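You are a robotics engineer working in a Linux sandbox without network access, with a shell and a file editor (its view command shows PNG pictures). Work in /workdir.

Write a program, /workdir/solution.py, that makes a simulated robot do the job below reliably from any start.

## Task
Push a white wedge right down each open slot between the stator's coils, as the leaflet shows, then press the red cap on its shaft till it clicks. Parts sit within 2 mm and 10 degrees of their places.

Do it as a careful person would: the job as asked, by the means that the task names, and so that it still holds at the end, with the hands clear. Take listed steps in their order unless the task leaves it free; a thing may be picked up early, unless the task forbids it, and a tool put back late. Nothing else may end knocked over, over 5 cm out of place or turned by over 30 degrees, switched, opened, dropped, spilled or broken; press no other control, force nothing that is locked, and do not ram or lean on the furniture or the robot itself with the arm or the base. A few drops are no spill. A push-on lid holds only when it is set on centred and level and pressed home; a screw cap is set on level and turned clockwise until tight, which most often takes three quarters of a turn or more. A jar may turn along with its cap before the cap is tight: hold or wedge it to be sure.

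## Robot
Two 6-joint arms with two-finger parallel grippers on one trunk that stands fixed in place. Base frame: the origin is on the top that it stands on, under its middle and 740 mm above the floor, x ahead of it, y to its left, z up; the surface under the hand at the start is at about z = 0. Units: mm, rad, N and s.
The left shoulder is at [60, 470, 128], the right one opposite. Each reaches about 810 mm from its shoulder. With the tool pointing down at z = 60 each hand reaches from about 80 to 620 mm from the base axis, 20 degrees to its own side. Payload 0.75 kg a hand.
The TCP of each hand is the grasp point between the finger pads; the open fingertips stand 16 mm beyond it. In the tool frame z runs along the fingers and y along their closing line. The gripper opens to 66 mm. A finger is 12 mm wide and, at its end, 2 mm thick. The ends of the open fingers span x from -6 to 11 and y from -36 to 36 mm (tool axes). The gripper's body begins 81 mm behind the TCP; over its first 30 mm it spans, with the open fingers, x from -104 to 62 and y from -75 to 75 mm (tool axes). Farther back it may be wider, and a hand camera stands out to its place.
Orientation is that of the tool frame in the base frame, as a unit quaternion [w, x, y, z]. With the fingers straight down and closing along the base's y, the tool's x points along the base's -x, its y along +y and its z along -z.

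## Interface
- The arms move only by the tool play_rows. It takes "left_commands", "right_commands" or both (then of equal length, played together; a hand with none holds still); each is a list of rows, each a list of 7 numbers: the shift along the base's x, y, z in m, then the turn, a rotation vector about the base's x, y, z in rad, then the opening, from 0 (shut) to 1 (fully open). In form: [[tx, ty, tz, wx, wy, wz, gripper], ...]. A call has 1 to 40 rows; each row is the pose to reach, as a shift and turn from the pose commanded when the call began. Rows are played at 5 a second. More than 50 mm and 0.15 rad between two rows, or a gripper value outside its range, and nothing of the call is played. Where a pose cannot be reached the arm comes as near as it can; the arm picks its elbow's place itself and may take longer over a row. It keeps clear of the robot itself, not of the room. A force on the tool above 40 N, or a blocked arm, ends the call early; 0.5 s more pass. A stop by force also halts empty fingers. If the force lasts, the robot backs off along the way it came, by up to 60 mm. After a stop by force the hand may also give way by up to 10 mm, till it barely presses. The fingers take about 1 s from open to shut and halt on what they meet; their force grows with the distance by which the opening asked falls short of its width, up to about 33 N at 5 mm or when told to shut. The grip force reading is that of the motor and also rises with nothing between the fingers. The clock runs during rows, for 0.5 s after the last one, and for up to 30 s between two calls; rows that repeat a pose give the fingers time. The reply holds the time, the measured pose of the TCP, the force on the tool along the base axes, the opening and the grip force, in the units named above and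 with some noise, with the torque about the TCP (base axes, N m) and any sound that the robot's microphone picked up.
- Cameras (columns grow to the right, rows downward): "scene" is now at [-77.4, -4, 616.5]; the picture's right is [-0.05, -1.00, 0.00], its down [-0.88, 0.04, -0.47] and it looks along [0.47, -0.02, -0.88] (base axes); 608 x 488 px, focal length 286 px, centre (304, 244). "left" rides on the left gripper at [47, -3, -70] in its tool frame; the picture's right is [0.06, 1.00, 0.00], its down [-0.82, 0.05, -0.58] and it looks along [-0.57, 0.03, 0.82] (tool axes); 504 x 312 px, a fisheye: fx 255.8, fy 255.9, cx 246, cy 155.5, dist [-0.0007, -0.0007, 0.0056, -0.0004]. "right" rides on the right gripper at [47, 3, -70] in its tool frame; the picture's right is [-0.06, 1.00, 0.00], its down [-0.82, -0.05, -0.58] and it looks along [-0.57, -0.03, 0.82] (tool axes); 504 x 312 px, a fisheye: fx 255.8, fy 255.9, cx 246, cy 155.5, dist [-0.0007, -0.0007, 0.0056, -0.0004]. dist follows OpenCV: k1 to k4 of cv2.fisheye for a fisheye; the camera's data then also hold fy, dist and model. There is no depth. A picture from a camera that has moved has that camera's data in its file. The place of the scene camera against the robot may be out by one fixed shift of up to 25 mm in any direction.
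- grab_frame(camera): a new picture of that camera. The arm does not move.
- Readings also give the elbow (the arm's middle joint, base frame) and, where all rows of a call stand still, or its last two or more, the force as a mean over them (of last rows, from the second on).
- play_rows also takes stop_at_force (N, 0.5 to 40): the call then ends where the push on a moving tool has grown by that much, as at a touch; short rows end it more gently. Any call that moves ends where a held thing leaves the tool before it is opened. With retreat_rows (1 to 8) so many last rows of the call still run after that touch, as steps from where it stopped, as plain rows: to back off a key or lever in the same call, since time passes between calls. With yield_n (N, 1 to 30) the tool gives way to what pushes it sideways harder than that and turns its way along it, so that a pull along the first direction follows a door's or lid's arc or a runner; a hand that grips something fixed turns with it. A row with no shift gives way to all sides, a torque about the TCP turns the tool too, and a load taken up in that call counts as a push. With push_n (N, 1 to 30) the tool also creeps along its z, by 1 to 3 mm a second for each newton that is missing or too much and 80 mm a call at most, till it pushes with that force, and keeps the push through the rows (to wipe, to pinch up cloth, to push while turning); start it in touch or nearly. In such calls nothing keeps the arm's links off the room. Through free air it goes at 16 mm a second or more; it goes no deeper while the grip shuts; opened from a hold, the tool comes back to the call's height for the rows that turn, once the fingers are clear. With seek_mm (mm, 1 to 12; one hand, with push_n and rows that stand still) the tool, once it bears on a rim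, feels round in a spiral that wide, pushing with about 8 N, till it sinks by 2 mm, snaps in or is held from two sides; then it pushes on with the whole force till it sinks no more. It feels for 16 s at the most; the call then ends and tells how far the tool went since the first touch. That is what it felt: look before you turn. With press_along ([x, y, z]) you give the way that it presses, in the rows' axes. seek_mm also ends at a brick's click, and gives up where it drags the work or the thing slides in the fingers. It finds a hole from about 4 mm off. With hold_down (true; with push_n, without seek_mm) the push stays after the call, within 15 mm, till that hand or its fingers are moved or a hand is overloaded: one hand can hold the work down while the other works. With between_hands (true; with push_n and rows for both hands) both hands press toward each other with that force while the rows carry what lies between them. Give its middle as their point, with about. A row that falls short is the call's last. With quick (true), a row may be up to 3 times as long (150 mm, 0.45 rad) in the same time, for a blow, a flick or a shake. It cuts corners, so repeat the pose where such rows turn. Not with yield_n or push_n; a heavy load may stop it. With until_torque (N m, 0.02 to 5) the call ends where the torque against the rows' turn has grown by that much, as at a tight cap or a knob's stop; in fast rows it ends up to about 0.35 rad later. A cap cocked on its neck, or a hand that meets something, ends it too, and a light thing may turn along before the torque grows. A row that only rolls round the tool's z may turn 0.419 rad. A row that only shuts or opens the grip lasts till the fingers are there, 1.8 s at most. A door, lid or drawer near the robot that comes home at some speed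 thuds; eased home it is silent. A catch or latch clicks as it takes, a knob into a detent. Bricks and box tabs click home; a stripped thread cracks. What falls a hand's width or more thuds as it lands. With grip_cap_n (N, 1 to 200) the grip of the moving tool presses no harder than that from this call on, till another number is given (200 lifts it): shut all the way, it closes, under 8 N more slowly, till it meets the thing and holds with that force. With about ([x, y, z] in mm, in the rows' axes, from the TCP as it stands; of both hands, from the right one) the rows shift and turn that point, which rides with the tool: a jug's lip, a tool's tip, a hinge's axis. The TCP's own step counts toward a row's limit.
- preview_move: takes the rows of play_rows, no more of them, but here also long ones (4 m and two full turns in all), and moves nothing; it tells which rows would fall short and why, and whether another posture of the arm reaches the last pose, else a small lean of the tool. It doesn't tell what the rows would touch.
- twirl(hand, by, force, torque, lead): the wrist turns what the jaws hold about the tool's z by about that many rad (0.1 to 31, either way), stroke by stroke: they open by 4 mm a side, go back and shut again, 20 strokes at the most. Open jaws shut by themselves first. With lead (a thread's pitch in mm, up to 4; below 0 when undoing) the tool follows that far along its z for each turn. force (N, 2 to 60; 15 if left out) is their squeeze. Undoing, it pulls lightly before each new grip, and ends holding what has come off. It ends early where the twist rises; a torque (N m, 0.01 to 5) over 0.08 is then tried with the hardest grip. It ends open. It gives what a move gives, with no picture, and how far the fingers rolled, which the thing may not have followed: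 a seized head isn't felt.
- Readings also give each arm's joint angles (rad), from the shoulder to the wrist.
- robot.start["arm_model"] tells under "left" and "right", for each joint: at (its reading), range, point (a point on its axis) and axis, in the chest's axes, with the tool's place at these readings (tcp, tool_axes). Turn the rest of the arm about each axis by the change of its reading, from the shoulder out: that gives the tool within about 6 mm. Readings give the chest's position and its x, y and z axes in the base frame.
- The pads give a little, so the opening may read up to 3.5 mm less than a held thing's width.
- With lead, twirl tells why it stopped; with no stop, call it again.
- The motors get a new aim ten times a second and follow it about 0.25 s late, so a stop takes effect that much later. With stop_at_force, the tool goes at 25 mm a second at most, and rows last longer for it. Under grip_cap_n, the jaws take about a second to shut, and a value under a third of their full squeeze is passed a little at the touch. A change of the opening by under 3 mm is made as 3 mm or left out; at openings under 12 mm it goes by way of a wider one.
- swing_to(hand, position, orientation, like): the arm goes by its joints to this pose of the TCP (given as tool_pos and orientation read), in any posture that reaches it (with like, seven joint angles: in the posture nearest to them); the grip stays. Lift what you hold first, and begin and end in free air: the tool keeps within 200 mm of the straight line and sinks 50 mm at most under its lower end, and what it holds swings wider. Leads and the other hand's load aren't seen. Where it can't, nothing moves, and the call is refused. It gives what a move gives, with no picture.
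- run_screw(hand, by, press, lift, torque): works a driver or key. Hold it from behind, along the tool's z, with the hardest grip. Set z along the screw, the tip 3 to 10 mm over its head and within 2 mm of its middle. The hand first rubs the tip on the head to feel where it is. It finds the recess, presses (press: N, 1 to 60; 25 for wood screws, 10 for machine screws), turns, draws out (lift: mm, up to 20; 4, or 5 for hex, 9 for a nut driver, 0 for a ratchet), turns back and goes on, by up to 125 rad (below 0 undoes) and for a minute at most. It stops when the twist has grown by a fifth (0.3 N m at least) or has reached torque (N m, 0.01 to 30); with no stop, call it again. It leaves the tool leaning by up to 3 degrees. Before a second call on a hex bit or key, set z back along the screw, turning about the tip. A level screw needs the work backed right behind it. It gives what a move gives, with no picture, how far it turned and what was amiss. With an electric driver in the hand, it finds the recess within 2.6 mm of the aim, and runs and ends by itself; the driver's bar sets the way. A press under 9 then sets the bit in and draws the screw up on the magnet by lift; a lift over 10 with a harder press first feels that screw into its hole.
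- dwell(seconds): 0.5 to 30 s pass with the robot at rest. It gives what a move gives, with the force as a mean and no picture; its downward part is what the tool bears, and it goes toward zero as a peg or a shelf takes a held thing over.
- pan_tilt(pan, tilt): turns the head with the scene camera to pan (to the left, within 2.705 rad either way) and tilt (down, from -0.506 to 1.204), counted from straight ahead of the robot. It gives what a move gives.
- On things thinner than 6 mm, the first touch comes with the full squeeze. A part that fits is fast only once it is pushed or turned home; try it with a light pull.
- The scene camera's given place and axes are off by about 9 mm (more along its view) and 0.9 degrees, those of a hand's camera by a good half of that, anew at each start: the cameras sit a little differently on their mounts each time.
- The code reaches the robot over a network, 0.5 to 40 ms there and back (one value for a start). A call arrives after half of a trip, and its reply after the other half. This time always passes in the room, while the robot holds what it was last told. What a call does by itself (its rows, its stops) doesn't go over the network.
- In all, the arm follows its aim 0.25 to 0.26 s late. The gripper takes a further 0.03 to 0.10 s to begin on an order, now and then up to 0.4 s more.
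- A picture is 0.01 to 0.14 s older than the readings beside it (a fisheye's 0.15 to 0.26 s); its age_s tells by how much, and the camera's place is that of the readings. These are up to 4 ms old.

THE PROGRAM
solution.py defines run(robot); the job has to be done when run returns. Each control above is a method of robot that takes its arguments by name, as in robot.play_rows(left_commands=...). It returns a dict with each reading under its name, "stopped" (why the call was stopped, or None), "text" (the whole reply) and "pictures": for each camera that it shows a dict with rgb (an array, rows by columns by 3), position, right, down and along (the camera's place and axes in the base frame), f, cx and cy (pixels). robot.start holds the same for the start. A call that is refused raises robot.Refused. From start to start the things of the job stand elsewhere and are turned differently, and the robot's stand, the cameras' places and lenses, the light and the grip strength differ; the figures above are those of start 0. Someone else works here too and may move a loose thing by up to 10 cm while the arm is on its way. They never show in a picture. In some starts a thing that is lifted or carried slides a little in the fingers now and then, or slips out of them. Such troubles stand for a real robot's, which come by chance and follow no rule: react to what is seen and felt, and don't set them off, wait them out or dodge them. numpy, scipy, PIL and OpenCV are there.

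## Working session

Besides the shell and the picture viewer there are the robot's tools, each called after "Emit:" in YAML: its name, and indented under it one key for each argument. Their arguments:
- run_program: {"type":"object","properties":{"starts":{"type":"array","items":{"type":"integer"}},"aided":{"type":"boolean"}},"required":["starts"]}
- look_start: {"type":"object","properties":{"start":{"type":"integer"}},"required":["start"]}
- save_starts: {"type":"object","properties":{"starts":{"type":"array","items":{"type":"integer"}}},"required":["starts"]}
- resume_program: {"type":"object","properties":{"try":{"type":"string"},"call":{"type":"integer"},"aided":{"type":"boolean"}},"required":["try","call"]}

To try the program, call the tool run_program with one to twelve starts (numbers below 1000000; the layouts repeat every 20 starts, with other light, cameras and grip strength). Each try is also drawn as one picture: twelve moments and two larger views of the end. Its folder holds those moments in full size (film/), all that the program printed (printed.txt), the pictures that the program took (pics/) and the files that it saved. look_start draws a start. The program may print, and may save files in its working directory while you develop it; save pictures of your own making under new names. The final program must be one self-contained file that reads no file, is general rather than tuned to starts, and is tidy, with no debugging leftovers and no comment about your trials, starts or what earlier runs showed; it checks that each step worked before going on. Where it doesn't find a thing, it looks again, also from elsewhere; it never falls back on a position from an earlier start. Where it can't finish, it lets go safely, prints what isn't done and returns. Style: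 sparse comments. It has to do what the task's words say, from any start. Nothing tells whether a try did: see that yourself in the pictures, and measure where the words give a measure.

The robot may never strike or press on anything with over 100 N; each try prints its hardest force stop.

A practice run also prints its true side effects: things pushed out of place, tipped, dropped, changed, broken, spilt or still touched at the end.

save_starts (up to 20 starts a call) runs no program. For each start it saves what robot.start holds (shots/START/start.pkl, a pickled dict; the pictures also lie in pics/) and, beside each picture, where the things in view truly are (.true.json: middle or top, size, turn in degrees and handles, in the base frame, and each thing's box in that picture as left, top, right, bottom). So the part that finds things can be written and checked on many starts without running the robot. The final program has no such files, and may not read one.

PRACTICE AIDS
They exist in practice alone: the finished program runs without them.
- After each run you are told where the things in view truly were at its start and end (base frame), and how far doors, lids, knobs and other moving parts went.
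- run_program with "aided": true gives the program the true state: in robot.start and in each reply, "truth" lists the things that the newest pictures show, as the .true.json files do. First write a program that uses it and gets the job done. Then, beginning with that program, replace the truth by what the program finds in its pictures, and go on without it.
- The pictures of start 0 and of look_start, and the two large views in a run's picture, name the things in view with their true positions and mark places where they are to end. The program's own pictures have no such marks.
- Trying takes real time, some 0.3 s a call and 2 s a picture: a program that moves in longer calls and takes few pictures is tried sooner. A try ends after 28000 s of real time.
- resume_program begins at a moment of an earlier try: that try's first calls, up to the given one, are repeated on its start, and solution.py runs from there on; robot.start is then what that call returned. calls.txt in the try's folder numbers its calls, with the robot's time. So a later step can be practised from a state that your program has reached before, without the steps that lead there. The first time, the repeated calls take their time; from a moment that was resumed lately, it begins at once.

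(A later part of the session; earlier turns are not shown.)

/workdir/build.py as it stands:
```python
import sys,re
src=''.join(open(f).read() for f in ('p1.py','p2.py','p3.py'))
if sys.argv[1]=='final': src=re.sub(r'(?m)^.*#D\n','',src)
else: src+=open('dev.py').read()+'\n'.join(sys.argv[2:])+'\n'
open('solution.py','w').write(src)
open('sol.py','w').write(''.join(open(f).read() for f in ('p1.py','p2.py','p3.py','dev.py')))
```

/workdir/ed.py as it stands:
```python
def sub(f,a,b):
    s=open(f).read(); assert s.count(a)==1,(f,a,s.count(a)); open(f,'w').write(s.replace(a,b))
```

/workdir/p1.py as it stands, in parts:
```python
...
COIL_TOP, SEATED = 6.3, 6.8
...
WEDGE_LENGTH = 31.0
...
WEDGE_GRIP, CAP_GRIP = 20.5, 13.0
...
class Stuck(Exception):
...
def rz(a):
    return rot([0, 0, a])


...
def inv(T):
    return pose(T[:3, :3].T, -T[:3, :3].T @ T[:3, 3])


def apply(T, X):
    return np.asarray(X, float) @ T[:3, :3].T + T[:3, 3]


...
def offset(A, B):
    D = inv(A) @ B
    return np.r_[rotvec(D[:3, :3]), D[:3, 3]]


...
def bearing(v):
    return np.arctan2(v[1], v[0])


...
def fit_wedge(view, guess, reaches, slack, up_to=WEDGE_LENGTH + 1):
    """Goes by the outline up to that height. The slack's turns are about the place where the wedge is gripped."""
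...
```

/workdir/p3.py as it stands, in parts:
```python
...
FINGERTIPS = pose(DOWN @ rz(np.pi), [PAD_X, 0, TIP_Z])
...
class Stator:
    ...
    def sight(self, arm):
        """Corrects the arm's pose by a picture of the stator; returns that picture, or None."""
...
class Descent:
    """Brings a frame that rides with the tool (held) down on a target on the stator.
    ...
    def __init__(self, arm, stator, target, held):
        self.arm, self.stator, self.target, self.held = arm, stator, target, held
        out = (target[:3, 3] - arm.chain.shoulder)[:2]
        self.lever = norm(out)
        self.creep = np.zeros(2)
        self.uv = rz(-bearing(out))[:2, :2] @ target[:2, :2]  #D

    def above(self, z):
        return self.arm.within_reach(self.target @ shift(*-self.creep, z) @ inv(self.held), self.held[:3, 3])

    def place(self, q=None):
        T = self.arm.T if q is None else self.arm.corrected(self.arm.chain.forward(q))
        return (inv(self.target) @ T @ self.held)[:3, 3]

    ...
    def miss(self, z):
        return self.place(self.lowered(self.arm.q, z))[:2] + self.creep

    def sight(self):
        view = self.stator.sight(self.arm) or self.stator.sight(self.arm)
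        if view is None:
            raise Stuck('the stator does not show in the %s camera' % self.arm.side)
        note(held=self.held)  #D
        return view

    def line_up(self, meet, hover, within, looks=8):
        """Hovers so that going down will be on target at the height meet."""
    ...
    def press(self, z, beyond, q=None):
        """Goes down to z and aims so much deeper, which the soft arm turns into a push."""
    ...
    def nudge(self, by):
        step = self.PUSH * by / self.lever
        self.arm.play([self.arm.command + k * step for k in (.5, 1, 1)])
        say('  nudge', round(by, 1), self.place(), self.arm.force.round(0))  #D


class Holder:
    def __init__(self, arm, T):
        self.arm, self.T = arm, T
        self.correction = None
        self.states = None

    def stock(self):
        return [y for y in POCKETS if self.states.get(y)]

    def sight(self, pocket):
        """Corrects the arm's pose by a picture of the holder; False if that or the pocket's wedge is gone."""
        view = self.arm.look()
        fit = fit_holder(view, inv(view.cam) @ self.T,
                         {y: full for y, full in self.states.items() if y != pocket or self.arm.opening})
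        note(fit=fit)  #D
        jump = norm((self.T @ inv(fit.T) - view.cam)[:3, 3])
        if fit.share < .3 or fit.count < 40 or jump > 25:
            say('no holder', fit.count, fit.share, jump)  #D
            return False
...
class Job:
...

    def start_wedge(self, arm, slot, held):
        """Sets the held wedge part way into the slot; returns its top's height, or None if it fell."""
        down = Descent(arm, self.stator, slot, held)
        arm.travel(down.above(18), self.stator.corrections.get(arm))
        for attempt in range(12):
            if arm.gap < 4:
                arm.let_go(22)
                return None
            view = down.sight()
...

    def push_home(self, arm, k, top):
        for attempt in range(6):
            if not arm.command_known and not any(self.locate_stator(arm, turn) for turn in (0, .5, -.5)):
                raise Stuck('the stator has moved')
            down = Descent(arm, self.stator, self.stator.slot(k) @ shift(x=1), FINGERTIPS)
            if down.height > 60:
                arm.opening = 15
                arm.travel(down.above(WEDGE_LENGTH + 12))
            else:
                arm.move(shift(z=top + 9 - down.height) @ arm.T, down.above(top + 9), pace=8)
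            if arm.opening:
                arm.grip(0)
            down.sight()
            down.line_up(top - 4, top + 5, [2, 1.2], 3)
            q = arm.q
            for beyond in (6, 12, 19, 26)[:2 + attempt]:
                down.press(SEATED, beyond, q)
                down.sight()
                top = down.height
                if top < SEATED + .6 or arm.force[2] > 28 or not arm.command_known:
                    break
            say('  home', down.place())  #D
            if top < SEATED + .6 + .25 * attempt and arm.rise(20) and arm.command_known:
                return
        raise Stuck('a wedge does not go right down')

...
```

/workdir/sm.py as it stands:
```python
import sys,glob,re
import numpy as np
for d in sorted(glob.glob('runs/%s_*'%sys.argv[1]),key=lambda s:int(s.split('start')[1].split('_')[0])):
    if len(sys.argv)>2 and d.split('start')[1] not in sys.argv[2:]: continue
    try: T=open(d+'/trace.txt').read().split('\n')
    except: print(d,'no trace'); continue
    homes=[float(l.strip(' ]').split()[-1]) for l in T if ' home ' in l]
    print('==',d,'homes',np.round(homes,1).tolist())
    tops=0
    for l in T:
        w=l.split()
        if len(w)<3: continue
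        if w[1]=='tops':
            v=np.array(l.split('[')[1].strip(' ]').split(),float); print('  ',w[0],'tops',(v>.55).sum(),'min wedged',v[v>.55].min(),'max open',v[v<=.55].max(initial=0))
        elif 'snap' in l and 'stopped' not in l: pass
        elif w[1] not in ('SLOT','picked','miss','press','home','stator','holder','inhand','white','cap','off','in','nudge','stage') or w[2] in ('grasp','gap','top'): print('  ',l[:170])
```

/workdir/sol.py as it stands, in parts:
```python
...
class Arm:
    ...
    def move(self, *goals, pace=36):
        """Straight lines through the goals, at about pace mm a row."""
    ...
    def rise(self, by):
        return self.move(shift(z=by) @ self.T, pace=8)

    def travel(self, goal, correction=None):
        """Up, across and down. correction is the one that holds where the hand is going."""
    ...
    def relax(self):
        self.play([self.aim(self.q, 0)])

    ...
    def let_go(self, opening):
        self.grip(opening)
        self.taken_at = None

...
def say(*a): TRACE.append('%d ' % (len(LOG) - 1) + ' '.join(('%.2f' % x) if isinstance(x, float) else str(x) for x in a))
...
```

Emit:
run_program:
  starts: [36,35,31,23]

```text
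start 36: the program ran to its end; ended at 411 s after 339 calls; force stops 0; side effects: none; picture: runs/024_start36/film.png
truly, at the start (base frame, mm): hard slot wedge middle [203.0, 225.0, 22.0], turned -111.0 degrees; hard slot wedge middle [240.0, 211.0, 22.0], turned -111.0 degrees; hard slot wedge middle [277.0, 197.0, 22.0], turned -111.0 degrees; hard slot wedge middle [315.0, 183.0, 22.0], turned -111.0 degrees; hard slot wedge middle [352.0, 169.0, 22.0], turned -111.0 degrees; hard slot wedge middle [390.0, 154.0, 22.0], turned -111.0 degrees; hard slot wedge middle [103.0, -240.0, 22.0], turned -101.0 degrees; hard slot wedge middle [143.0, -248.0, 22.0], turned -101.0 degrees; hard slot wedge middle [182.0, -255.0, 22.0], turned -101.0 degrees; hard slot wedge middle [221.0, -262.0, 22.0], turned -101.0 degrees; hard slot wedge middle [261.0, -270.0, 22.0], turned -101.0 degrees; shaft cap middle [199.0, -51.0, 12.0], turned -86.0 degrees; half-wedged stator middle [310.0, -50.0, 74.0], turned -90.0 degrees; wedge holder middle [202.0, -259.0, 8.0], turned -101.0 degrees; wedge holder middle [296.0, 190.0, 8.0], turned -111.0 degrees; wedging leaflet middle [575.0, -174.0, 133.0], turned -96.0 degrees
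truly, at the end (base frame, mm): hard slot wedge middle [276.0, -16.0, 101.0], turned -45.0 degrees; hard slot wedge middle [263.0, -50.0, 101.0], turned 0.0 degrees; hard slot wedge middle [266.0, -32.0, 101.0], turned -22.0 degrees; hard slot wedge middle [276.0, -84.0, 101.0], turned -135.0 degrees; hard slot wedge middle [182.0, -255.0, 22.0], turned -101.0 degrees; hard slot wedge middle [221.0, -263.0, 22.0], turned -101.0 degrees; hard slot wedge middle [261.0, -270.0, 22.0], turned -101.0 degrees; shaft cap middle [199.0, -51.0, 12.0], turned -86.0 degrees; wedge holder middle [202.0, -259.0, 8.0], turned -101.0 degrees; wedge holder middle [297.0, 190.0, 8.0], turned -111.0 degrees; wedging leaflet middle [575.0, -174.0, 133.0], turned -96.0 degrees; half-wedged stator middle [310.0, -50.0, 74.0], turned -90.0 degrees
Every slot holds a wedge and the cap has clicked.

start 35: the program ran to its end; ended at 461 s after 351 calls; force stops 0; side effects: none; picture: runs/024_start35/film.png
truly, at the start (base frame, mm): hard slot wedge middle [257.0, -256.0, 22.0], turned 73.0 degrees; hard slot wedge middle [219.0, -244.0, 22.0], turned 73.0 degrees; hard slot wedge middle [181.0, -233.0, 22.0], turned 73.0 degrees; hard slot wedge middle [142.0, -221.0, 22.0], turned 73.0 degrees; hard slot wedge middle [104.0, -210.0, 22.0], turned 73.0 degrees; hard slot wedge middle [66.0, -198.0, 22.0], turned 73.0 degrees; hard slot wedge middle [240.0, 236.0, 22.0], turned 83.0 degrees; hard slot wedge middle [200.0, 240.0, 22.0], turned 83.0 degrees; hard slot wedge middle [160.0, 245.0, 22.0], turned 83.0 degrees; hard slot wedge middle [120.0, 250.0, 22.0], turned 83.0 degrees; hard slot wedge middle [81.0, 255.0, 22.0], turned 83.0 degrees;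 shaft cap middle [165.0, 93.0, 12.0], turned -11.0 degrees; half-wedged stator middle [140.0, 0.0, 74.0], turned 90.0 degrees; wedge holder middle [162.0, -227.0, 8.0], turned 73.0 degrees; wedge holder middle [140.0, 248.0, 8.0], turned 83.0 degrees
truly, at the end (base frame, mm): hard slot wedge middle [187.0, -1.0, 101.0], turned 180.0 degrees; hard slot wedge middle [184.0, 18.0, 101.0], turned 22.0 degrees; hard slot wedge middle [173.0, 33.0, 101.0], turned 44.0 degrees; hard slot wedge middle [160.0, 246.0, 22.0], turned 83.0 degrees; hard slot wedge middle [120.0, 251.0, 22.0], turned 83.0 degrees; hard slot wedge middle [81.0, 256.0, 22.0], turned 83.0 degrees; shaft cap middle [165.0, 93.0, 12.0], turned -11.0 degrees; wedge holder middle [161.0, -228.0, 8.0], turned 73.0 degrees; wedge holder middle [140.0, 249.0, 8.0], turned 83.0 degrees; half-wedged stator middle [140.0, 0.0, 74.0], turned 90.0 degrees
Every slot holds a wedge and the cap has clicked.

start 31: the program ran to its end; ended at 442 s after 347 calls; force stops 0; side effects: none; picture: runs/024_start31/film.png
truly, at the start (base frame, mm): hard slot wedge middle [105.0, 265.0, 22.0], turned -106.0 degrees; hard slot wedge middle [144.0, 254.0, 22.0], turned -106.0 degrees; hard slot wedge middle [182.0, 243.0, 22.0], turned -106.0 degrees; hard slot wedge middle [221.0, 232.0, 22.0], turned -106.0 degrees; hard slot wedge middle [209.0, -157.0, 22.0], turned -107.0 degrees; hard slot wedge middle [247.0, -168.0, 22.0], turned -107.0 degrees; hard slot wedge middle [285.0, -180.0, 22.0], turned -107.0 degrees; hard slot wedge middle [323.0, -192.0, 22.0], turned -107.0 degrees; hard slot wedge middle [362.0, -204.0, 22.0], turned -107.0 degrees; shaft cap middle [117.0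, 64.0, 12.0], turned -145.0 degrees; half-wedged stator middle [310.0, 50.0, 74.0], turned -90.0 degrees; wedge holder middle [202.0, 238.0, 8.0], turned -106.0 degrees; wedging leaflet middle [609.0, 27.0, 133.0], turned -80.0 degrees; wedge holder middle [304.0, -186.0, 8.0], turned -107.0 degrees
truly, at the end (base frame, mm): hard slot wedge middle [276.0, 84.0, 101.0], turned -45.0 degrees; hard slot wedge middle [262.0, 50.0, 101.0], turned 0.0 degrees; hard slot wedge middle [266.0, 68.0, 101.0], turned -22.0 degrees; hard slot wedge middle [266.0, 32.0, 101.0], turned -157.0 degrees; hard slot wedge middle [276.0, 16.0, 101.0], turned -134.0 degrees; hard slot wedge middle [284.0, -180.0, 22.0], turned -107.0 degrees; hard slot wedge middle [322.0, -192.0, 22.0], turned -107.0 degrees; hard slot wedge middle [361.0, -203.0, 22.0], turned -107.0 degrees; shaft cap middle [117.0, 64.0, 12.0], turned -145.0 degrees; wedge holder middle [203.0, 237.0, 8.0], turned -106.0 degrees; wedge holder middle [303.0, -186.0, 8.0], turned -107.0 degrees; half-wedged stator middle [310.0, 50.0, 74.0], turned -90.0 degrees
Every slot holds a wedge and the cap has clicked.

start 23: the program ran to its end; ended at 376 s after 322 calls; force stops 0; side effects: none; picture: runs/024_start23/film.png
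truly, at the start (base frame, mm): hard slot wedge middle [230.0, 228.0, 22.0], turned -105.0 degrees; hard slot wedge middle [269.0, 218.0, 22.0], turned -105.0 degrees; hard slot wedge middle [307.0, 207.0, 22.0], turned -105.0 degrees; hard slot wedge middle [346.0, 197.0, 22.0], turned -105.0 degrees; hard slot wedge middle [385.0, 187.0, 22.0], turned -105.0 degrees; hard slot wedge middle [423.0, 176.0, 22.0], turned -105.0 degrees; hard slot wedge middle [249.0, -226.0, 22.0], turned -88.0 degrees; hard slot wedge middle [289.0, -225.0, 22.0], turned -88.0 degrees; hard slot wedge middle [328.0, -224.0, 22.0], turned -88.0 degrees; hard slot wedge middle [368.0, -223.0, 22.0], turned -88.0 degrees; hard slot wedge middle [408.0, -222.0, 22.0], turned -88.0 degrees; shaft cap middle [148.0, -57.0, 12.0], turned -96.0 degrees; half-wedged stator middle [360.0, 0.0, 74.0], turned -90.0 degrees; wedge holder middle [327.0, 202.0, 8.0], turned -105.0 degrees; wedge holder middle [348.0, -223.0, 8.0], turned -88.0 degrees; wedging leaflet middle [617.0, 9.0, 133.0], turned -90.0 degrees
truly, at the end (base frame, mm): hard slot wedge middle [326.0, 34.0, 101.0], turned -44.0 degrees; hard slot wedge middle [312.0, 0.0, 101.0], turned 1.0 degrees; hard slot wedge middle [316.0, 18.0, 101.0], turned -22.0 degrees; hard slot wedge middle [341.0, 44.0, 101.0], turned -67.0 degrees; hard slot wedge middle [316.0, -18.0, 101.0], turned -157.0 degrees; hard slot wedge middle [326.0, -33.0, 101.0], turned -135.0 degrees; hard slot wedge middle [328.0, -224.0, 22.0], turned -88.0 degrees; hard slot wedge middle [368.0, -223.0, 22.0], turned -88.0 degrees; hard slot wedge middle [408.0, -222.0, 22.0], turned -88.0 degrees; shaft cap middle [148.0, -57.0, 12.0], turned -96.0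 degrees; wedge holder middle [348.0, -223.0, 8.0], turned -88.0 degrees; wedge holder middle [327.0, 203.0, 8.0], turned -105.0 degrees; half-wedged stator middle [360.0, 1.0, 74.0], turned -90.0 degrees
Every slot holds a wedge and the cap has clicked.
```

```bash
cd /workdir && python3 sm.py 024 | grep -v tops | cut -c1-200; for s in 23 35 31 36; do grep -h -A1 "stage" runs/024_start$s/trace.txt | grep -v "^--" | paste - - | sed 's/  */ /g' | cut -c1-130; echo; done
```

```text
== runs/024_start23 homes [6.7, 6.6, 6.8, 6.6, 6.7, 6.7, 6.8, 8.1, 6.8]
   50   LOW [ -0.08   0.38 -13.31] -12.22
   51   LOW [  0.07   1.16 -12.9 ]
   235   LOW [  0.56  -0.14 -13.2 ] -12.49
   236   LOW [  0.56  -0.14 -13.2 ]
   275   LOW [  0.08  -0.01 -13.48] -12.47
   276   LOW [ -0.01   0.03 -13.48]
== runs/024_start31 homes [6.6, 6.7, 6.7, 6.8, 6.7, 6.6, 6.9, 6.9]
== runs/024_start35 homes [6.8, 6.8, 6.8, 6.8, 6.8, 6.8, 6.8, 6.9]
   85   LOW [  1.62  -0.27 -14.87] -14.21
   86   LOW [  1.93  -0.56 -12.24]
   132   LOW [  0.6   -0.39 -14.21] -13.70
   133   LOW [  0.49  -1.13 -13.3 ]
== runs/024_start36 homes [6.6, 8.6, 6.6, 6.6, 6.8, 6.7, 15.5, 6.9, 6.6, 6.6]
   52   LOW [  0.11   0.25 -13.13] -11.53
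   53   LOW [ -0.07   0.16 -13.23]
   224   LOW [  0.09   0.04 -14.28] -12.92
   225   LOW [  0.05   0.13 -14.38]
35 stage left [ 0.69 -1.2 ] 2.03 [0.49 1.34]	37 inhand [ 0.03 -0.14 0. ] 0.78
45 stage left [0.32 0.63] -1.28 [-0.65 0.98]	46 nudge 5.70 [ 0.14 0.26 -3.28] [-14. 15. -2.]
79 stage left [ 0.12 -0.87] -0.18 [0.05 0.92]	81 inhand [-0.02 -0.04 -0. ] 0.83
87 stage left [-0.17 -0.49] -0.27 [0.46 0.85]	88 nudge 6.70 [ 0.09 0.04 -2.26] [-2. 3. 7.]
118 stage left [ 0.94 -0.8 ] -0.77 [-0.66 1.04]	120 inhand [-0.2 -0.02 0.01] 0.76
126 stage left [-1.52 -0.25] 5.69 [0.9 0.67]	128 inhand [-0.31 -0.04 0. ] 0.79
130 stage left [0.57 0.82] 1.32 [-0.01 -0.06]	132 inhand [-0.24 -0.03 0.01] 0.76
138 stage left [ 0.57 -0.59] 1.10 [-0.38 0.56]	139 nudge 8.10 [ 0.19 0.02 -3.68] [-2. 3. 5.]
172 stage left [ 0.07 -0.68] -0.32 [-0.21 0.97]	173 nudge 6.70 [-0.12 -0.27 -2.61] [-9. 14. 1.]
205 stage left [-0.39 -0.12] -0.47 [0.47 0.62]	206 nudge 6.50 [-0.37 -0.16 -3.85] [-7. 12. 2.]
231 stage left [0.4 0.09] -0.10 [0.09 0.01]	232 nudge 6.90 [ 0.35 -0.2 -4.2 ] [-10. 19. -2.]
270 stage right [-0.11 -0.49] 0.98 [ 0.16 -0.07]	271 nudge 8.00 [-0.13 -0.08 -2.49] [ -8. -12. 3.]
300 stage right [-0.51 -0.05] 0.10 [ 0.38 -0.53]	301 nudge 7.10 [-0.38 -0.22 -2.67] [-0. 2. 8.]

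27 stage right [0.09 1.09] 0.99 [-0.46 -1.07]	29 inhand [0.1 0.01 0. ] 0.75
42 stage right [-0.57 0.34] 3.58 [ 0.47 -1.13]	43 nudge 10.60 [-0.13 -0.21 -5.04] [ 0. -2. 9.]
77 stage right [0.08 0.75] 1.14 [-0.27 -0.41]	79 inhand [0.28 0.01 0. ] 0.70
81 stage right [ 0.27 -0.31] 1.58 [-0.2 0.04]	82 nudge 8.60 [ 0.44 -0.23 -3.25] [-0. -2. 9.]
123 stage right [-0.31 1.16] 1.75 [ 0.41 -0.64]	125 inhand [ 0.35 -0.11 0. ] 0.54
127 stage right [-0.17 -0.53] 0.80 [-0.02 0.05]	128 nudge 7.80 [-0.16 0.05 -3.95] [ -3. -15. 4.]
166 stage right [ 1.34 -0.08] 1.18 [-0.42 -1.23]	168 inhand [0.08 0. 0. ] 0.61
175 stage right [-0.17 0.49] -0.34 [ 0.11 -0.53]	176 nudge 6.70 [ 0.27 -0.05 -6.01] [ -4. -11. 1.]
210 stage right [ 0.5 -0.3] -0.85 [-0.03 -0.84]	211 nudge 6.20 [ 0.44 -0.06 -2.94] [-3. -8. 4.]
244 stage right [ 1.23 -0.5 ] -0.65 [-0.2 -0.93]	246 inhand [ 0.02 -0.04 0. ] 0.71
251 stage right [0.23 0.07] 0.25 [ 0.37 -1.06]	252 nudge 7.30 [ 0.07 0.09 -2.66] [-2. -5. 6.]
289 stage left [ 0.43 -0.82] 0.50 [0.7 0.97]	291 inhand [ 0.01 -0.18 0. ] 0.57
296 stage left [-0.28 0.2 ] 0.43 [-0.06 0.51]	297 nudge 7.40 [ 0.14 0.23 -3.07] [-1. 7. 3.]
338 stage left [ 0.01 -0.49] 0.71 [-0.15 0.29]	339 nudge 7.70 [-0.11 -0.17 -3.98] [-0. 6. 5.]

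35 stage left [-0.04 -0.14] 0.63 [ 0.09 -0.04]	36 nudge 7.60 [-0.15 -0.19 -5.45] [-1. 3. 6.]
70 stage left [ 0.2 -0.6] 0.59 [0.03 0.73]	71 nudge 7.60 [-0.01 -0.09 -4.38] [-2. 1. 7.]
97 stage left [-0.59 -0.82] 0.41 [0.43 0.84]	99 inhand [-0.17 0.26 -0. ] 0.70
116 stage left [0.48 0.06] 1.01 [-0.43 0.73]	117 nudge 8.00 [ 0.57 -0.6 -2.88] [-3. 9. 4.]
152 stage left [-0.18 -0.47] 1.52 [0.16 0.5 ]	153 nudge 8.50 [-0.22 -0.35 -3.46] [ 2. -3. 11.]
182 stage left [-1.59 -0.5 ] 5.71 [0.54 1.12]	184 inhand [ 0.06 -0.35 0.01] 0.96
190 stage left [0.57 0.42] -0.11 [0.14 0.4 ]	191 nudge 6.90 [ 0.21 0.57 -2.71] [-3. 4. 7.]
231 stage left [-0.32 0.26] -0.16 [0.71 0.25]	232 nudge 6.80 [-0.3 0.1 -4.94] [-4. 8. 3.]
283 stage right [-0.54 -0.09] -0.04 [ 0.13 -0.17]	284 nudge 7.00 [-0.51 -0.4 -2.91] [-2. -6. 6.]
319 stage right [-0.92 0.2 ] -0.64 [ 0.62 -0.51]	321 inhand [ 0.37 -0.08 0. ] 0.71
330 stage right [-0.42 0.65] 0.29 [ 0.28 -0.66]	331 nudge 7.30 [-0.56 0.18 -3.87] [ -5. -10. 3.]

34 stage left [-0.47 -1.07] 3.09 [0.96 0.44]	36 inhand [ 0.03 0.03 -0. ] 0.65
43 stage left [-0.25 -0.42] 3.66 [1. 0.18]	44 nudge 10.70 [-0.5 -0.94 -1.63] [-8. 17. -1.]
80 stage left [ 0.04 -0.83] 0.72 [0.55 0.44]	82 inhand [ 0.15 0.09 -0. ] 0.76
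92 stage left [ 0.22 -0.51] 0.13 [0.35 0.85]	93 nudge 7.10 [-0.17 -0.6 -1.67] [ 5. -8. 12.]
137 stage left [-0.56 -0.77] 0.01 [0.15 0.72]	139 inhand [ 0.12 0.05 -0. ] 0.73
151 stage left [-0.26 -0.32] -0.39 [0.11 0.66]	152 nudge 6.60 [-0.35 -0.17 -3.87] [-11. 24. -3.]
188 stage left [-0.21 -0.89] -0.15 [0.07 0.7 ]	190 inhand [ 0.22 0.07 -0. ] 0.77
192 stage left [0.04 0.19] 0.48 [ 0.53 -0.12]	193 nudge 7.50 [ 0.41 -0.29 -3.77] [-8. 20. -2.]
220 stage left [-0.3 -0.36] -1.69 [-0.13 0.47]	221 nudge 5.30 [-0.67 -0.19 -4.28] [-10. 26. -5.]
251 stage left [-0.1 -0.12] -0.65 [-0.17 0.46]	252 nudge 6.40 [-0.21 -0.02 -2.15] [-7. 25. -1.]
298 stage right [-0.39 0.12] 2.72 [ 0.58 -0.15]	299 nudge 9.70 [-0.08 -0.14 -4.13] [-3. -3. 6.]
325 stage right [0.37 0.73] 0.93 [-0.08 -0.3 ]	326 nudge 7.90 [ 0.4 0.36 -1.95] [-3. -3. 6.]
```

```bash
cd /workdir && cat > e3.py <<'E'
from ed import sub
f='p3.py'
sub(f,"self.creep = np.zeros(2)","self.creep = (target[:3, :3].T @ rz(bearing(out)) @ [.15, .6 * arm.sign, 0])[:2]")
s=open(f).read()
a=s.index("    def start_wedge("); b=s.index("    def push_home(")
s=s[:a]+'''    def wedge_in_hand(self, arm, view, held):
        """The wedge's pose in the tool frame: a touch may have swung it."""
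        fit = fit_wedge(view, inv(arm.mount) @ held, (7, 4, 2.5, 1.5), (.004, .08, .004, .3, .1, .1), WEDGE_GRIP)
        seen = arm.mount @ fit.T
        say('  inhand' if abs(offset(held, seen)[3]) < .6 else '  SWUNG', offset(held, seen)[3:], fit.share)  #D
        return seen if fit.share > .5 and abs(offset(held, seen)[3]) > .6 else held

    def start_wedge(self, arm, slot, held):
        """Sets the held wedge in till the fingers are just above the coils; its top's height, or None if it fell."""
        down = Descent(arm, self.stator, slot, held)
        arm.travel(down.above(18), self.stator.corrections.get(arm))
        for _ in range(12):
            if arm.gap < 4:
                arm.let_go(22)
                return None
            down.held = self.wedge_in_hand(arm, down.sight(), down.held)
            down.line_up(-1, 9, .5)
            say('  miss', down.miss(-1), down.height)  #D
            if down.enter():
                break
            arm.move(down.above(16), pace=8)
        else:
            raise Stuck('a wedge does not enter its slot')
        lowest = COIL_TOP + .6 - apply(inv(down.held), FINGERTIPS[:3, 3])[2]
        for _ in range(6):
            if down.height < lowest + 3.3 or arm.force[2] > 25:
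                break
            down.nudge(down.height - lowest - 1.5)
        down.sight()
        for by in (2.5, 4, 5):
            if down.height < lowest:
                say('  LOW', down.place(), lowest)  #D
                arm.rise(by)
        arm.relax()
        top = down.height + WEDGE_LENGTH
        say('  let', down.place(), lowest)  #D
        arm.let_go(15)
        return top

'''+s[b:]
open(f,'w').write(s)
sub(f,'''        say('  nudge', round(by, 1), self.place(), self.arm.force.round(0))  #D
''','''        say('  nudge', round(by, 1), self.place(), self.arm.force.round(0))  #D

    def enter(self):
        """Looks once more at the target's mouth and goes in if that is met; else learns the creep for the next try."""
        expected = self.miss(-1)
        self.press(2.5, 0)
        self.sight()
        error = self.miss(-1) - self.creep
        say('  stage', self.arm.side, error, self.height, self.uv @ (error - expected + self.creep))  #D
        if abs(error).max() < .75:
            self.nudge(self.height + 7.5)
            if -2.5 < self.height < 3:
                self.nudge(self.height + 5)
            if self.height < -2.5:
                return True
            self.sight()
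            say('  MISS', self.place())  #D
            error = self.place()[:2]
        self.creep = np.clip(self.creep + .5 * (error - expected), -1.4, 1.4)
        return False
''')
E
python3 e3.py && cat > sm.py <<'E'
import sys,glob,re
import numpy as np
for d in sorted(glob.glob('runs/%s_*'%sys.argv[1]),key=lambda s:int(s.split('start')[1].split('_')[0])):
    if len(sys.argv)>2 and d.split('start')[1] not in sys.argv[2:]: continue
    try: T=open(d+'/trace.txt').read().split('\n')
    except: print(d,'no trace'); continue
    homes=[float(l.strip(' ]').split()[-1]) for l in T if ' home ' in l]
    tops=[np.array(l.split('[')[1].strip(' ]').split(),float) for l in T if ' tops ' in l]
    v=np.concatenate(tops) if tops else np.array([0,1.])
    print('==',d[5:],'homes',' '.join('%.1f'%h for h in homes),'| stages',sum(' stage ' in l for l in T),'| tops',[int((t>.55).sum()) for t in tops],v[v>.55].min(),v[v<=.55].max(initial=0))
    for l in T:
        w=l.split()
        if len(w)<3: continue
        if 'snap' in l and 'stopped' not in l: pass
        elif w[1] not in ('SLOT','picked','miss','press','home','stator','holder','inhand','white','cap','off','in','nudge','stage','let','tops') or w[2] in ('gap','top'): print('  ',l[:150])
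E
python3 build.py dev LIMIT=16 && python3 -c "import sol"
```

```text
(no output)
```

Emit:
run_program:
  starts: [40,41,44,46,47,48,49,55]

```text
start 40: the program ran to its end; ended at 525 s after 414 calls; force stops 0; side effects: none; picture: runs/025_start40/film.png
truly, at the start (base frame, mm): hard slot wedge middle [166.0, 273.0, 22.0], turned -113.0 degrees; hard slot wedge middle [203.0, 257.0, 22.0], turned -113.0 degrees; hard slot wedge middle [240.0, 241.0, 22.0], turned -113.0 degrees; hard slot wedge middle [276.0, 226.0, 22.0], turned -113.0 degrees; hard slot wedge middle [313.0, 210.0, 22.0], turned -113.0 degrees; hard slot wedge middle [350.0, 194.0, 22.0], turned -113.0 degrees; hard slot wedge middle [113.0, -254.0, 22.0], turned -81.0 degrees; hard slot wedge middle [152.0, -248.0, 22.0], turned -81.0 degrees; hard slot wedge middle [192.0, -242.0, 22.0], turned -81.0 degrees; hard slot wedge middle [231.0, -236.0, 22.0], turned -81.0 degrees; hard slot wedge middle [271.0, -230.0, 22.0], turned -81.0 degrees; shaft cap middle [161.0, -77.0, 12.0], turned -105.0 degrees; half-wedged stator middle [260.0, 0.0, 74.0], turned -90.0 degrees; wedge holder middle [258.0, 234.0, 8.0], turned -113.0 degrees; wedge holder middle [212.0, -239.0, 8.0], turned -81.0 degrees; wedging leaflet middle [567.0, 37.0, 133.0], turned -100.0 degrees
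truly, at the end (base frame, mm): hard slot wedge middle [260.0, 48.0, 101.0], turned -90.0 degrees; hard slot wedge middle [226.0, 34.0, 101.0], turned -45.0 degrees; hard slot wedge middle [213.0, 0.0, 101.0], turned 0.0 degrees; hard slot wedge middle [216.0, 18.0, 101.0], turned -23.0 degrees; hard slot wedge middle [242.0, 44.0, 101.0], turned -67.0 degrees; hard slot wedge middle [278.0, 44.0, 101.0], turned -113.0 degrees; hard slot wedge middle [226.0, -34.0, 101.0], turned -135.0 degrees; hard slot wedge middle [260.0, -48.0, 101.0], turned -90.0 degrees; hard slot wedge middle [278.0, -44.0, 101.0], turned -68.0 degrees; hard slot wedge middle [242.0, -44.0, 101.0], turned -112.0 degrees; shaft cap middle [260.0, 0.0, 130.0], turned -163.0 degrees; wedge holder middle [257.0, 235.0, 8.0], turned -113.0 degrees; wedge holder middle [212.0, -240.0, 8.0], turned -81.0 degrees; half-wedged stator middle [260.0, 0.0, 74.0], turned -90.0 degrees; wedging leaflet middle [567.0, 37.0, 133.0], turned -100.0 degrees
Every slot holds a wedge and the cap has clicked.

start 41: the program ran to its end; ended at 529 s after 440 calls; force stops 0; side effects: none; picture: runs/025_start41/film.png
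truly, at the start (base frame, mm): hard slot wedge middle [178.0, 214.0, 22.0], turned -114.0 degrees; hard slot wedge middle [214.0, 198.0, 22.0], turned -114.0 degrees; hard slot wedge middle [251.0, 182.0, 22.0], turned -114.0 degrees; hard slot wedge middle [288.0, 166.0, 22.0], turned -114.0 degrees; hard slot wedge middle [324.0, 150.0, 22.0], turned -114.0 degrees; hard slot wedge middle [361.0, 134.0, 22.0], turned -114.0 degrees; hard slot wedge middle [82.0, -231.0, 22.0], turned -85.0 degrees; hard slot wedge middle [121.0, -227.0, 22.0], turned -85.0 degrees; hard slot wedge middle [161.0, -223.0, 22.0], turned -85.0 degrees; hard slot wedge middle [201.0, -219.0, 22.0], turned -85.0 degrees; hard slot wedge middle [241.0, -215.0, 22.0], turned -85.0 degrees; shaft cap middle [109.0, 7.0, 12.0], turned -78.0 degrees; half-wedged stator middle [260.0, 0.0, 74.0], turned -90.0 degrees; wedge holder middle [269.0, 174.0, 8.0], turned -114.0 degrees; wedge holder middle [181.0, -221.0, 8.0], turned -85.0 degrees; wedging leaflet middle [568.0, 52.0, 133.0], turned -98.0 degrees
truly, at the end (base frame, mm): hard slot wedge middle [260.0, 48.0, 101.0], turned -90.0 degrees; hard slot wedge middle [226.0, 34.0, 101.0], turned -45.0 degrees; hard slot wedge middle [213.0, 0.0, 101.0], turned 0.0 degrees; hard slot wedge middle [216.0, 18.0, 101.0], turned -23.0 degrees; hard slot wedge middle [242.0, 44.0, 101.0], turned -68.0 degrees; hard slot wedge middle [278.0, 44.0, 101.0], turned -113.0 degrees; hard slot wedge middle [216.0, -18.0, 101.0], turned -158.0 degrees; hard slot wedge middle [226.0, -33.0, 101.0], turned -135.0 degrees; shaft cap middle [260.0, 0.0, 130.0], turned -71.0 degrees; wedge holder middle [270.0, 174.0, 8.0], turned -114.0 degrees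; wedge holder middle [179.0, -223.0, 8.0], turned -84.0 degrees; half-wedged stator middle [260.0, 0.0, 74.0], turned -90.0 degrees; wedging leaflet middle [568.0, 52.0, 133.0], turned -98.0 degrees
Every slot holds a wedge and the cap has clicked.

start 44: the program ran to its end; ended at 581 s after 479 calls; force stops 0; side effects: none; picture: runs/025_start44/film.png
truly, at the start (base frame, mm): hard slot wedge middle [185.0, 161.0, 22.0], turned -61.0 degrees; hard slot wedge middle [220.0, 181.0, 22.0], turned -61.0 degrees; hard slot wedge middle [255.0, 200.0, 22.0], turned -61.0 degrees; hard slot wedge middle [290.0, 220.0, 22.0], turned -61.0 degrees; hard slot wedge middle [325.0, 240.0, 22.0], turned -61.0 degrees; hard slot wedge middle [359.0, 259.0, 22.0], turned -61.0 degrees; hard slot wedge middle [253.0, -229.0, 22.0], turned -86.0 degrees; hard slot wedge middle [293.0, -226.0, 22.0], turned -86.0 degrees; hard slot wedge middle [332.0, -224.0, 22.0], turned -86.0 degrees; hard slot wedge middle [372.0, -221.0, 22.0], turned -86.0 degrees; hard slot wedge middle [412.0, -218.0, 22.0], turned -86.0 degrees; shaft cap middle [161.0, 19.0, 12.0], turned -90.0 degrees; half-wedged stator middle [360.0, 0.0, 74.0], turned -90.0 degrees; wedge holder middle [272.0, 210.0, 8.0], turned -61.0 degrees; wedge holder middle [352.0, -222.0, 8.0], turned -86.0 degrees
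truly, at the end (base frame, mm): hard slot wedge middle [360.0, 47.0, 101.0], turned -90.0 degrees; hard slot wedge middle [326.0, 34.0, 101.0], turned -44.0 degrees; hard slot wedge middle [313.0, 0.0, 101.0], turned 0.0 degrees; hard slot wedge middle [316.0, 18.0, 101.0], turned -23.0 degrees; hard slot wedge middle [342.0, 44.0, 101.0], turned -67.0 degrees; hard slot wedge middle [378.0, 44.0, 101.0], turned -113.0 degrees; hard slot wedge middle [316.0, -18.0, 101.0], turned -158.0 degrees; hard slot wedge middle [326.0, -34.0, 101.0], turned -135.0 degrees; hard slot wedge middle [342.0, -44.0, 101.0], turned -113.0 degrees; shaft cap middle [360.0, 0.0, 130.0], turned -71.0 degrees; wedge holder middle [352.0, -222.0, 8.0], turned -86.0 degrees; wedge holder middle [271.0, 209.0, 8.0], turned -61.0 degrees; half-wedged stator middle [360.0, 0.0, 74.0], turned -90.0 degrees
Every slot holds a wedge and the cap has clicked.

start 46: the program ran to its end; ended at 586 s after 513 calls; force stops 1, the hardest at 40 N; side effects: none; picture: runs/025_start46/film.png
truly, at the start (base frame, mm): hard slot wedge middle [237.0, 180.0, 22.0], turned -70.0 degrees; hard slot wedge middle [275.0, 193.0, 22.0], turned -70.0 degrees; hard slot wedge middle [313.0, 207.0, 22.0], turned -70.0 degrees; hard slot wedge middle [350.0, 221.0, 22.0], turned -70.0 degrees; hard slot wedge middle [388.0, 235.0, 22.0], turned -70.0 degrees; hard slot wedge middle [425.0, 249.0, 22.0], turned -70.0 degrees; hard slot wedge middle [295.0, -147.0, 22.0], turned -115.0 degrees; hard slot wedge middle [331.0, -164.0, 22.0], turned -115.0 degrees; hard slot wedge middle [367.0, -181.0, 22.0], turned -115.0 degrees; hard slot wedge middle [404.0, -198.0, 22.0],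 turned -115.0 degrees; hard slot wedge middle [440.0, -214.0, 22.0], turned -115.0 degrees; shaft cap middle [174.0, 20.0, 12.0], turned -103.0 degrees; half-wedged stator middle [360.0, 0.0, 74.0], turned -90.0 degrees; wedge holder middle [331.0, 214.0, 8.0], turned -70.0 degrees; wedge holder middle [386.0, -189.0, 8.0], turned -115.0 degrees; wedging leaflet middle [650.0, 102.0, 133.0], turned -95.0 degrees
truly, at the end (base frame, mm): hard slot wedge middle [360.0, 47.0, 101.0], turned -90.0 degrees; hard slot wedge middle [326.0, 33.0, 101.0], turned -45.0 degrees; hard slot wedge middle [312.0, 0.0, 101.0], turned 0.0 degrees; hard slot wedge middle [316.0, 18.0, 101.0], turned -22.0 degrees; hard slot wedge middle [341.0, 44.0, 101.0], turned -68.0 degrees; hard slot wedge middle [378.0, 44.0, 101.0], turned -113.0 degrees; hard slot wedge middle [316.0, -19.0, 101.0], turned -158.0 degrees; hard slot wedge middle [326.0, -34.0, 101.0], turned -135.0 degrees; hard slot wedge middle [342.0, -44.0, 101.0], turned -112.0 degrees; shaft cap middle [360.0, 0.0, 130.0], turned -87.0 degrees; wedge holder middle [331.0, 214.0, 8.0], turned -70.0 degrees; wedge holder middle [386.0, -189.0, 8.0], turned -115.0 degrees; half-wedged stator middle [360.0, 0.0, 74.0], turned -90.0 degrees; wedging leaflet middle [650.0, 102.0, 133.0], turned -95.0 degrees
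Every slot holds a wedge and the cap has clicked.

start 47: the program ran to its end; ended at 725 s after 591 calls; force stops 0; side effects: none; picture: runs/025_start47/film.png
truly, at the start (base frame, mm): hard slot wedge middle [275.0, 130.0, 22.0], turned -88.0 degrees; hard slot wedge middle [315.0, 132.0, 22.0], turned -88.0 degrees; hard slot wedge middle [354.0, 133.0, 22.0], turned -88.0 degrees; hard slot wedge middle [434.0, 136.0, 22.0], turned -88.0 degrees; hard slot wedge middle [175.0, -245.0, 22.0], turned -71.0 degrees; hard slot wedge middle [213.0, -232.0, 22.0], turned -71.0 degrees; hard slot wedge middle [251.0, -219.0, 22.0], turned -71.0 degrees; hard slot wedge middle [289.0, -206.0, 22.0], turned -71.0 degrees; hard slot wedge middle [327.0, -194.0, 22.0], turned -71.0 degrees; shaft cap middle [168.0, 11.0, 12.0], turned -58.0 degrees; half-wedged stator middle [360.0, 0.0, 74.0], turned -90.0 degrees; wedge holder middle [270.0, -213.0, 8.0], turned -71.0 degrees; wedge holder middle [374.0, 134.0, 8.0], turned -88.0 degrees; wedging leaflet middle [665.0, -107.0, 133.0], turned -99.0 degrees
truly, at the end (base frame, mm): hard slot wedge middle [360.0, 47.0, 101.0], turned -91.0 degrees; hard slot wedge middle [326.0, 34.0, 101.0], turned -44.0 degrees; hard slot wedge middle [313.0, 0.0, 101.0], turned 0.0 degrees; hard slot wedge middle [316.0, 18.0, 101.0], turned -22.0 degrees; hard slot wedge middle [342.0, 44.0, 101.0], turned -67.0 degrees; hard slot wedge middle [378.0, 44.0, 101.0], turned -113.0 degrees; hard slot wedge middle [316.0, -18.0, 101.0], turned -157.0 degrees; hard slot wedge middle [326.0, -34.0, 101.0], turned -135.0 degrees; hard slot wedge middle [342.0, -44.0, 101.0], turned -113.0 degrees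; shaft cap middle [360.0, 0.0, 130.0], turned -41.0 degrees; wedge holder middle [269.0, -213.0, 8.0], turned -71.0 degrees; wedge holder middle [374.0, 135.0, 8.0], turned -88.0 degrees; half-wedged stator middle [360.0, 0.0, 74.0], turned -90.0 degrees
Every slot holds a wedge and the cap has clicked.

start 48: the program ran to its end; ended at 556 s after 449 calls; force stops 0; side effects: none; picture: runs/025_start48/film.png
truly, at the start (base frame, mm): hard slot wedge middle [80.0, 241.0, 22.0], turned -88.0 degrees; hard slot wedge middle [120.0, 243.0, 22.0], turned -88.0 degrees; hard slot wedge middle [160.0, 245.0, 22.0], turned -88.0 degrees; hard slot wedge middle [200.0, 246.0, 22.0], turned -88.0 degrees; hard slot wedge middle [240.0, 248.0, 22.0], turned -88.0 degrees; hard slot wedge middle [280.0, 250.0, 22.0], turned -88.0 degrees; hard slot wedge middle [232.0, -193.0, 22.0], turned -87.0 degrees; hard slot wedge middle [272.0, -190.0, 22.0], turned -87.0 degrees; hard slot wedge middle [312.0, -188.0, 22.0], turned -87.0 degrees; hard slot wedge middle [352.0, -186.0, 22.0], turned -87.0 degrees; hard slot wedge middle [392.0, -183.0, 22.0], turned -87.0 degrees; shaft cap middle [100.0, 5.0, 12.0], turned -50.0 degrees; half-wedged stator middle [310.0, 50.0, 74.0], turned -90.0 degrees; wedge holder middle [332.0, -187.0, 8.0], turned -87.0 degrees; wedge holder middle [180.0, 245.0, 8.0], turned -88.0 degrees; wedging leaflet middle [592.0, 98.0, 133.0], turned -106.0 degrees
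truly, at the end (base frame, mm): hard slot wedge middle [310.0, 98.0, 101.0], turned -90.0 degrees; hard slot wedge middle [276.0, 84.0, 101.0], turned -45.0 degrees; hard slot wedge middle [263.0, 50.0, 101.0], turned 0.0 degrees; hard slot wedge middle [266.0, 68.0, 101.0], turned -23.0 degrees; hard slot wedge middle [292.0, 94.0, 101.0], turned -68.0 degrees; hard slot wedge middle [328.0, 94.0, 101.0], turned -112.0 degrees; hard slot wedge middle [266.0, 32.0, 101.0], turned -159.0 degrees; hard slot wedge middle [310.0, 3.0, 101.0], turned -90.0 degrees; hard slot wedge middle [328.0, 6.0, 101.0], turned -68.0 degrees; hard slot wedge middle [292.0, 6.0, 101.0], turned -112.0 degrees; shaft cap middle [310.0, 50.0, 130.0], turned -105.0 degrees; wedge holder middle [332.0, -187.0, 8.0], turned -86.0 degrees; wedge holder middle [181.0, 246.0, 8.0], turned -88.0 degrees; half-wedged stator middle [310.0, 50.0, 74.0], turned -90.0 degrees; wedging leaflet middle [592.0, 98.0, 133.0], turned -106.0 degrees
Every slot holds a wedge and the cap has clicked.

start 49: the program ran to its end; ended at 493 s after 392 calls; force stops 0; side effects: none; picture: runs/025_start49/film.png
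truly, at the start (base frame, mm): hard slot wedge middle [179.0, -249.0, 22.0], turned 101.0 degrees; hard slot wedge middle [140.0, -257.0, 22.0], turned 101.0 degrees; hard slot wedge middle [101.0, -265.0, 22.0], turned 101.0 degrees; hard slot wedge middle [62.0, -273.0, 22.0], turned 101.0 degrees; hard slot wedge middle [278.0, 171.0, 22.0], turned 93.0 degrees; hard slot wedge middle [238.0, 169.0, 22.0], turned 93.0 degrees; hard slot wedge middle [198.0, 167.0, 22.0], turned 93.0 degrees; hard slot wedge middle [158.0, 165.0, 22.0], turned 93.0 degrees; hard slot wedge middle [118.0, 164.0, 22.0], turned 93.0 degrees; shaft cap middle [161.0, 43.0, 12.0], turned 87.0 degrees; half-wedged stator middle [140.0, -50.0, 74.0], turned 90.0 degrees; wedge holder middle [160.0, -253.0, 8.0], turned 101.0 degrees
truly, at the end (base frame, mm): hard slot wedge middle [188.0, -50.0, 101.0], turned 180.0 degrees; hard slot wedge middle [184.0, -68.0, 101.0], turned 157.0 degrees; hard slot wedge middle [184.0, -32.0, 101.0], turned 22.0 degrees; hard slot wedge middle [174.0, -17.0, 101.0], turned 45.0 degrees; hard slot wedge middle [140.0, -3.0, 101.0], turned 90.0 degrees; hard slot wedge middle [122.0, -6.0, 101.0], turned 113.0 degrees; hard slot wedge middle [158.0, -6.0, 101.0], turned 67.0 degrees; shaft cap middle [140.0, -50.0, 130.0], turned 106.0 degrees; wedge holder middle [160.0, -255.0, 8.0], turned 102.0 degrees; wedge holder middle [178.0, 167.0, 8.0], turned 93.0 degrees; half-wedged stator middle [140.0, -50.0, 74.0], turned 90.0 degrees
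Every slot holds a wedge and the cap has clicked.

start 55: the program ran to its end; ended at 461 s after 372 calls; force stops 0; side effects: none; picture: runs/025_start55/film.png
truly, at the start (base frame, mm): hard slot wedge middle [257.0, -256.0, 22.0], turned 73.0 degrees; hard slot wedge middle [219.0, -244.0, 22.0], turned 73.0 degrees; hard slot wedge middle [181.0, -233.0, 22.0], turned 73.0 degrees; hard slot wedge middle [142.0, -221.0, 22.0], turned 73.0 degrees; hard slot wedge middle [104.0, -210.0, 22.0], turned 73.0 degrees; hard slot wedge middle [66.0, -198.0, 22.0], turned 73.0 degrees; hard slot wedge middle [240.0, 236.0, 22.0], turned 83.0 degrees; hard slot wedge middle [200.0, 240.0, 22.0], turned 83.0 degrees; hard slot wedge middle [160.0, 245.0, 22.0], turned 83.0 degrees; hard slot wedge middle [120.0, 250.0, 22.0], turned 83.0 degrees; hard slot wedge middle [81.0, 255.0, 22.0], turned 83.0 degrees; shaft cap middle [165.0, 93.0, 12.0], turned -11.0 degrees; half-wedged stator middle [140.0, 0.0, 74.0], turned 90.0 degrees; wedge holder middle [162.0, -227.0, 8.0], turned 73.0 degrees; wedge holder middle [140.0, 248.0, 8.0], turned 83.0 degrees
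truly, at the end (base frame, mm): hard slot wedge middle [140.0, -48.0, 101.0], turned 91.0 degrees; hard slot wedge middle [187.0, 0.0, 101.0], turned -179.0 degrees; hard slot wedge middle [158.0, -44.0, 101.0], turned 113.0 degrees; hard slot wedge middle [122.0, -44.0, 101.0], turned 68.0 degrees; hard slot wedge middle [183.0, 19.0, 101.0], turned 23.0 degrees; hard slot wedge middle [173.0, 34.0, 101.0], turned 45.0 degrees; hard slot wedge middle [139.0, 48.0, 101.0], turned 91.0 degrees; hard slot wedge middle [121.0, 44.0, 101.0], turned 113.0 degrees; hard slot wedge middle [157.0, 44.0, 101.0], turned 68.0 degrees; shaft cap middle [165.0, 93.0, 12.0], turned -11.0 degrees; wedge holder middle [139.0, 251.0, 8.0], turned 83.0 degrees; wedge holder middle [162.0, -228.0, 8.0], turned 73.0 degrees; half-wedged stator middle [140.0, 0.0, 74.0], turned 91.0 degrees
Not done: the cap; the right arm cannot get where it has to go.
```

```bash
cd /workdir; python3 sm.py 025 | cut -c1-220; tail -22 runs/025_start55/trace.txt | cut -c1-260
```

```text
== 025_start40 homes 6.7 6.8 6.8 6.8 6.8 6.8 7.0 7.1 7.0 7.0 7.2 | stages 11 | tops [5, 13, 16, 16] 0.8 0.1
   285   LOW [  0.23   0.23 -13.01] -12.60
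   286   LOW [  0.14   0.2  -13.01] -12.60
   412 cap top [-1.38 -0.32  4.21] True
== 025_start41 homes 6.8 6.9 6.8 6.8 6.8 6.8 6.7 6.7 6.7 6.7 6.8 | stages 15 | tops [5, 16] 0.9 0.2
   204   LOW [ -0.    -0.28 -12.66] -12.52
   410   MISS [ 0.44  1.1  -0.83]
   419   MISS [ 0.69 -0.18 -1.12]
   438 cap top [-0.06  0.61  3.99] True
== 025_start44 homes 7.1 7.8 7.0 6.9 6.8 18.2 6.9 6.9 20.4 19.6 7.2 7.0 7.1 7.1 7.1 | stages 15 | tops [5, 8, 12, 16] 0.8 0.3
   477 cap top [-0.04  2.47  5.03] True
== 025_start46 homes 10.6 6.7 6.7 6.7 6.7 6.7 19.2 18.8 6.9 6.8 6.8 7.3 9.3 7.1 8.0 6.7 13.8 6.8 | stages 18 | tops [5, 16] 0.9 0.3
   77   LOW [  0.37   0.32 -14.18] -13.41
   138   LOW [  0.36  -0.07 -13.49] -12.78
   225 !! ['press', 'push_home'] ['stopped in row 4 (left hand): the force on the tool passed its limit at 40 N (the readings are from after the stop); t
   313   SWUNG [0.64 0.08 0.  ] 0.85
   359   MISS [-1.3   1.35  0.42]
   361   SWUNG [1.67 0.18 0.05] 0.70
   372   LOW [  0.34  -0.15 -13.75] -13.32
   511 cap top [0.4  0.77 4.33] True
== 025_start47 homes 19.1 7.0 7.0 7.2 7.0 7.0 7.1 6.8 6.7 6.7 6.7 19.9 6.7 | stages 22 | tops [5, 13, 16] 1.0 0.1
   589 cap top [1.   1.37 4.4 ] True
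== 025_start48 homes 6.5 6.6 6.6 6.7 6.6 6.7 21.1 6.7 6.6 6.9 6.6 8.4 6.6 | stages 12 | tops [5, 8, 9, 10, 11, 16] 0.9 0.2
   243   SWUNG [-0.74 -0.07  0.02] 0.35
   405 !! ['choose_cap_grasp', 'pick_cap'] ["right hand would fall short: row 10 (row 10: the arm would meet the robot's body; short by 3.0 mm and 0.0 ra
   420   MISS [ 1.13 -0.01 -0.61]
   426   MISS [ 0.63  0.16 -0.73]
   447 cap top [-1.27 -0.12  4.61] True
== 025_start49 homes 7.2 7.0 6.9 7.0 7.0 7.0 7.0 6.9 7.0 7.0 7.0 | stages 15 | tops [5, 6, 7, 16] 0.9 0.1
   148   SWUNG [0.62 0.14 0.  ] 0.85
   390 cap top [-1.41  0.61  4.19] True
== 025_start55 homes 6.7 6.7 6.9 6.7 6.7 6.7 6.8 7.0 6.9 6.9 7.1 | stages 12 | tops [5, 16] 0.9 0.2
   32   LOW [  0.63   0.37 -13.93] -13.90
   64   LOW [  0.63  -0.15 -13.82] -13.26
   285   LOW [ -0.04   0.15 -12.46] -12.39
   318   LOW [  0.38   0.11 -12.6 ] -12.38
   366 !! ['move', 'travel'] ["right hand out of reach, approached as far as the arm can: row 14 (row 14: the arm would meet the robot's body; short by 6
   368 !! ['move', 'travel'] ["right hand out of reach, approached as far as the arm can: row 2 (row 2: the arm would meet the robot's body; short by 12.
   370 !! ['move', 'travel'] ["right hand out of reach, approached as far as the arm can: row 2 (row 2: the arm would meet the robot's body; short by 12.
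325   press 6.80 6 [-0.48 -0.39  6.84] [-1. 10.  8.]
326   home [-0.73 -0.03  6.93]
328   white [nan nan nan 1.2 1.7 0.  1.7 nan nan nan nan nan nan nan nan nan]
328 SLOT 5 left
335 picked 20 lean 0 [ 4.76  0.   35.77] [ 0.13  0.22  0.05  0.11 -0.04 -0.03] 1.00 6.50
337   inhand [0.15 0.   0.  ] 0.61
341   miss [0.39 0.31] 9.48
342   press 2.50 0 [0.16 0.45 2.74] [-1.  5.  1.]
343   stage left [0.35 0.27] 2.33 [0.17 0.64]
344   nudge 9.80 [-0.05  0.35 -4.31] [ 1. -0.  9.]
345   nudge 7.10 [  0.33   0.04 -10.04] [0. 2. 8.]
347   let [ 0.41  0.07 -9.99] -12.90
352   press 6.80 6 [-0.18  0.78  7.28] [-0.  2. 11.]
354   press 6.80 12 [-0.42  0.75  7.11] [-1. 11. 14.]
355   home [-0.24  1.08  7.06]
357   white [nan nan nan nan 1.  1.2 2.  nan nan nan nan nan nan nan nan nan]
359   white [1.1 1.  1.  0.9 1.4 1.7 1.7 1.7 1.5 1.5 nan nan nan nan nan nan]
362   white [1.2 nan nan nan nan nan nan nan 1.6 1.7 1.7 1.9 1.6 1.  1.  1.1]
362 tops [1.1 1.  1.  0.9 1.4 1.7 1.7 1.7 1.5 1.5 1.7 1.9 1.6 1.  1.  1.1]
366 !! ['move', 'travel'] ["right hand out of reach, approached as far as the arm can: row 14 (row 14: the arm would meet the robot's body; short by 6.0 mm and 0.017 rad)"]
368 !! ['move', 'travel'] ["right hand out of reach, approached as far as the arm can: row 2 (row 2: the arm would meet the robot's body; short by 12.0 mm and 0.017 rad)"]
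370 !! ['move', 'travel'] ["right hand out of reach, approached as far as the arm can: row 2 (row 2: the arm would meet the robot's body; short by 12.0 mm and 0.017 rad)"]
```

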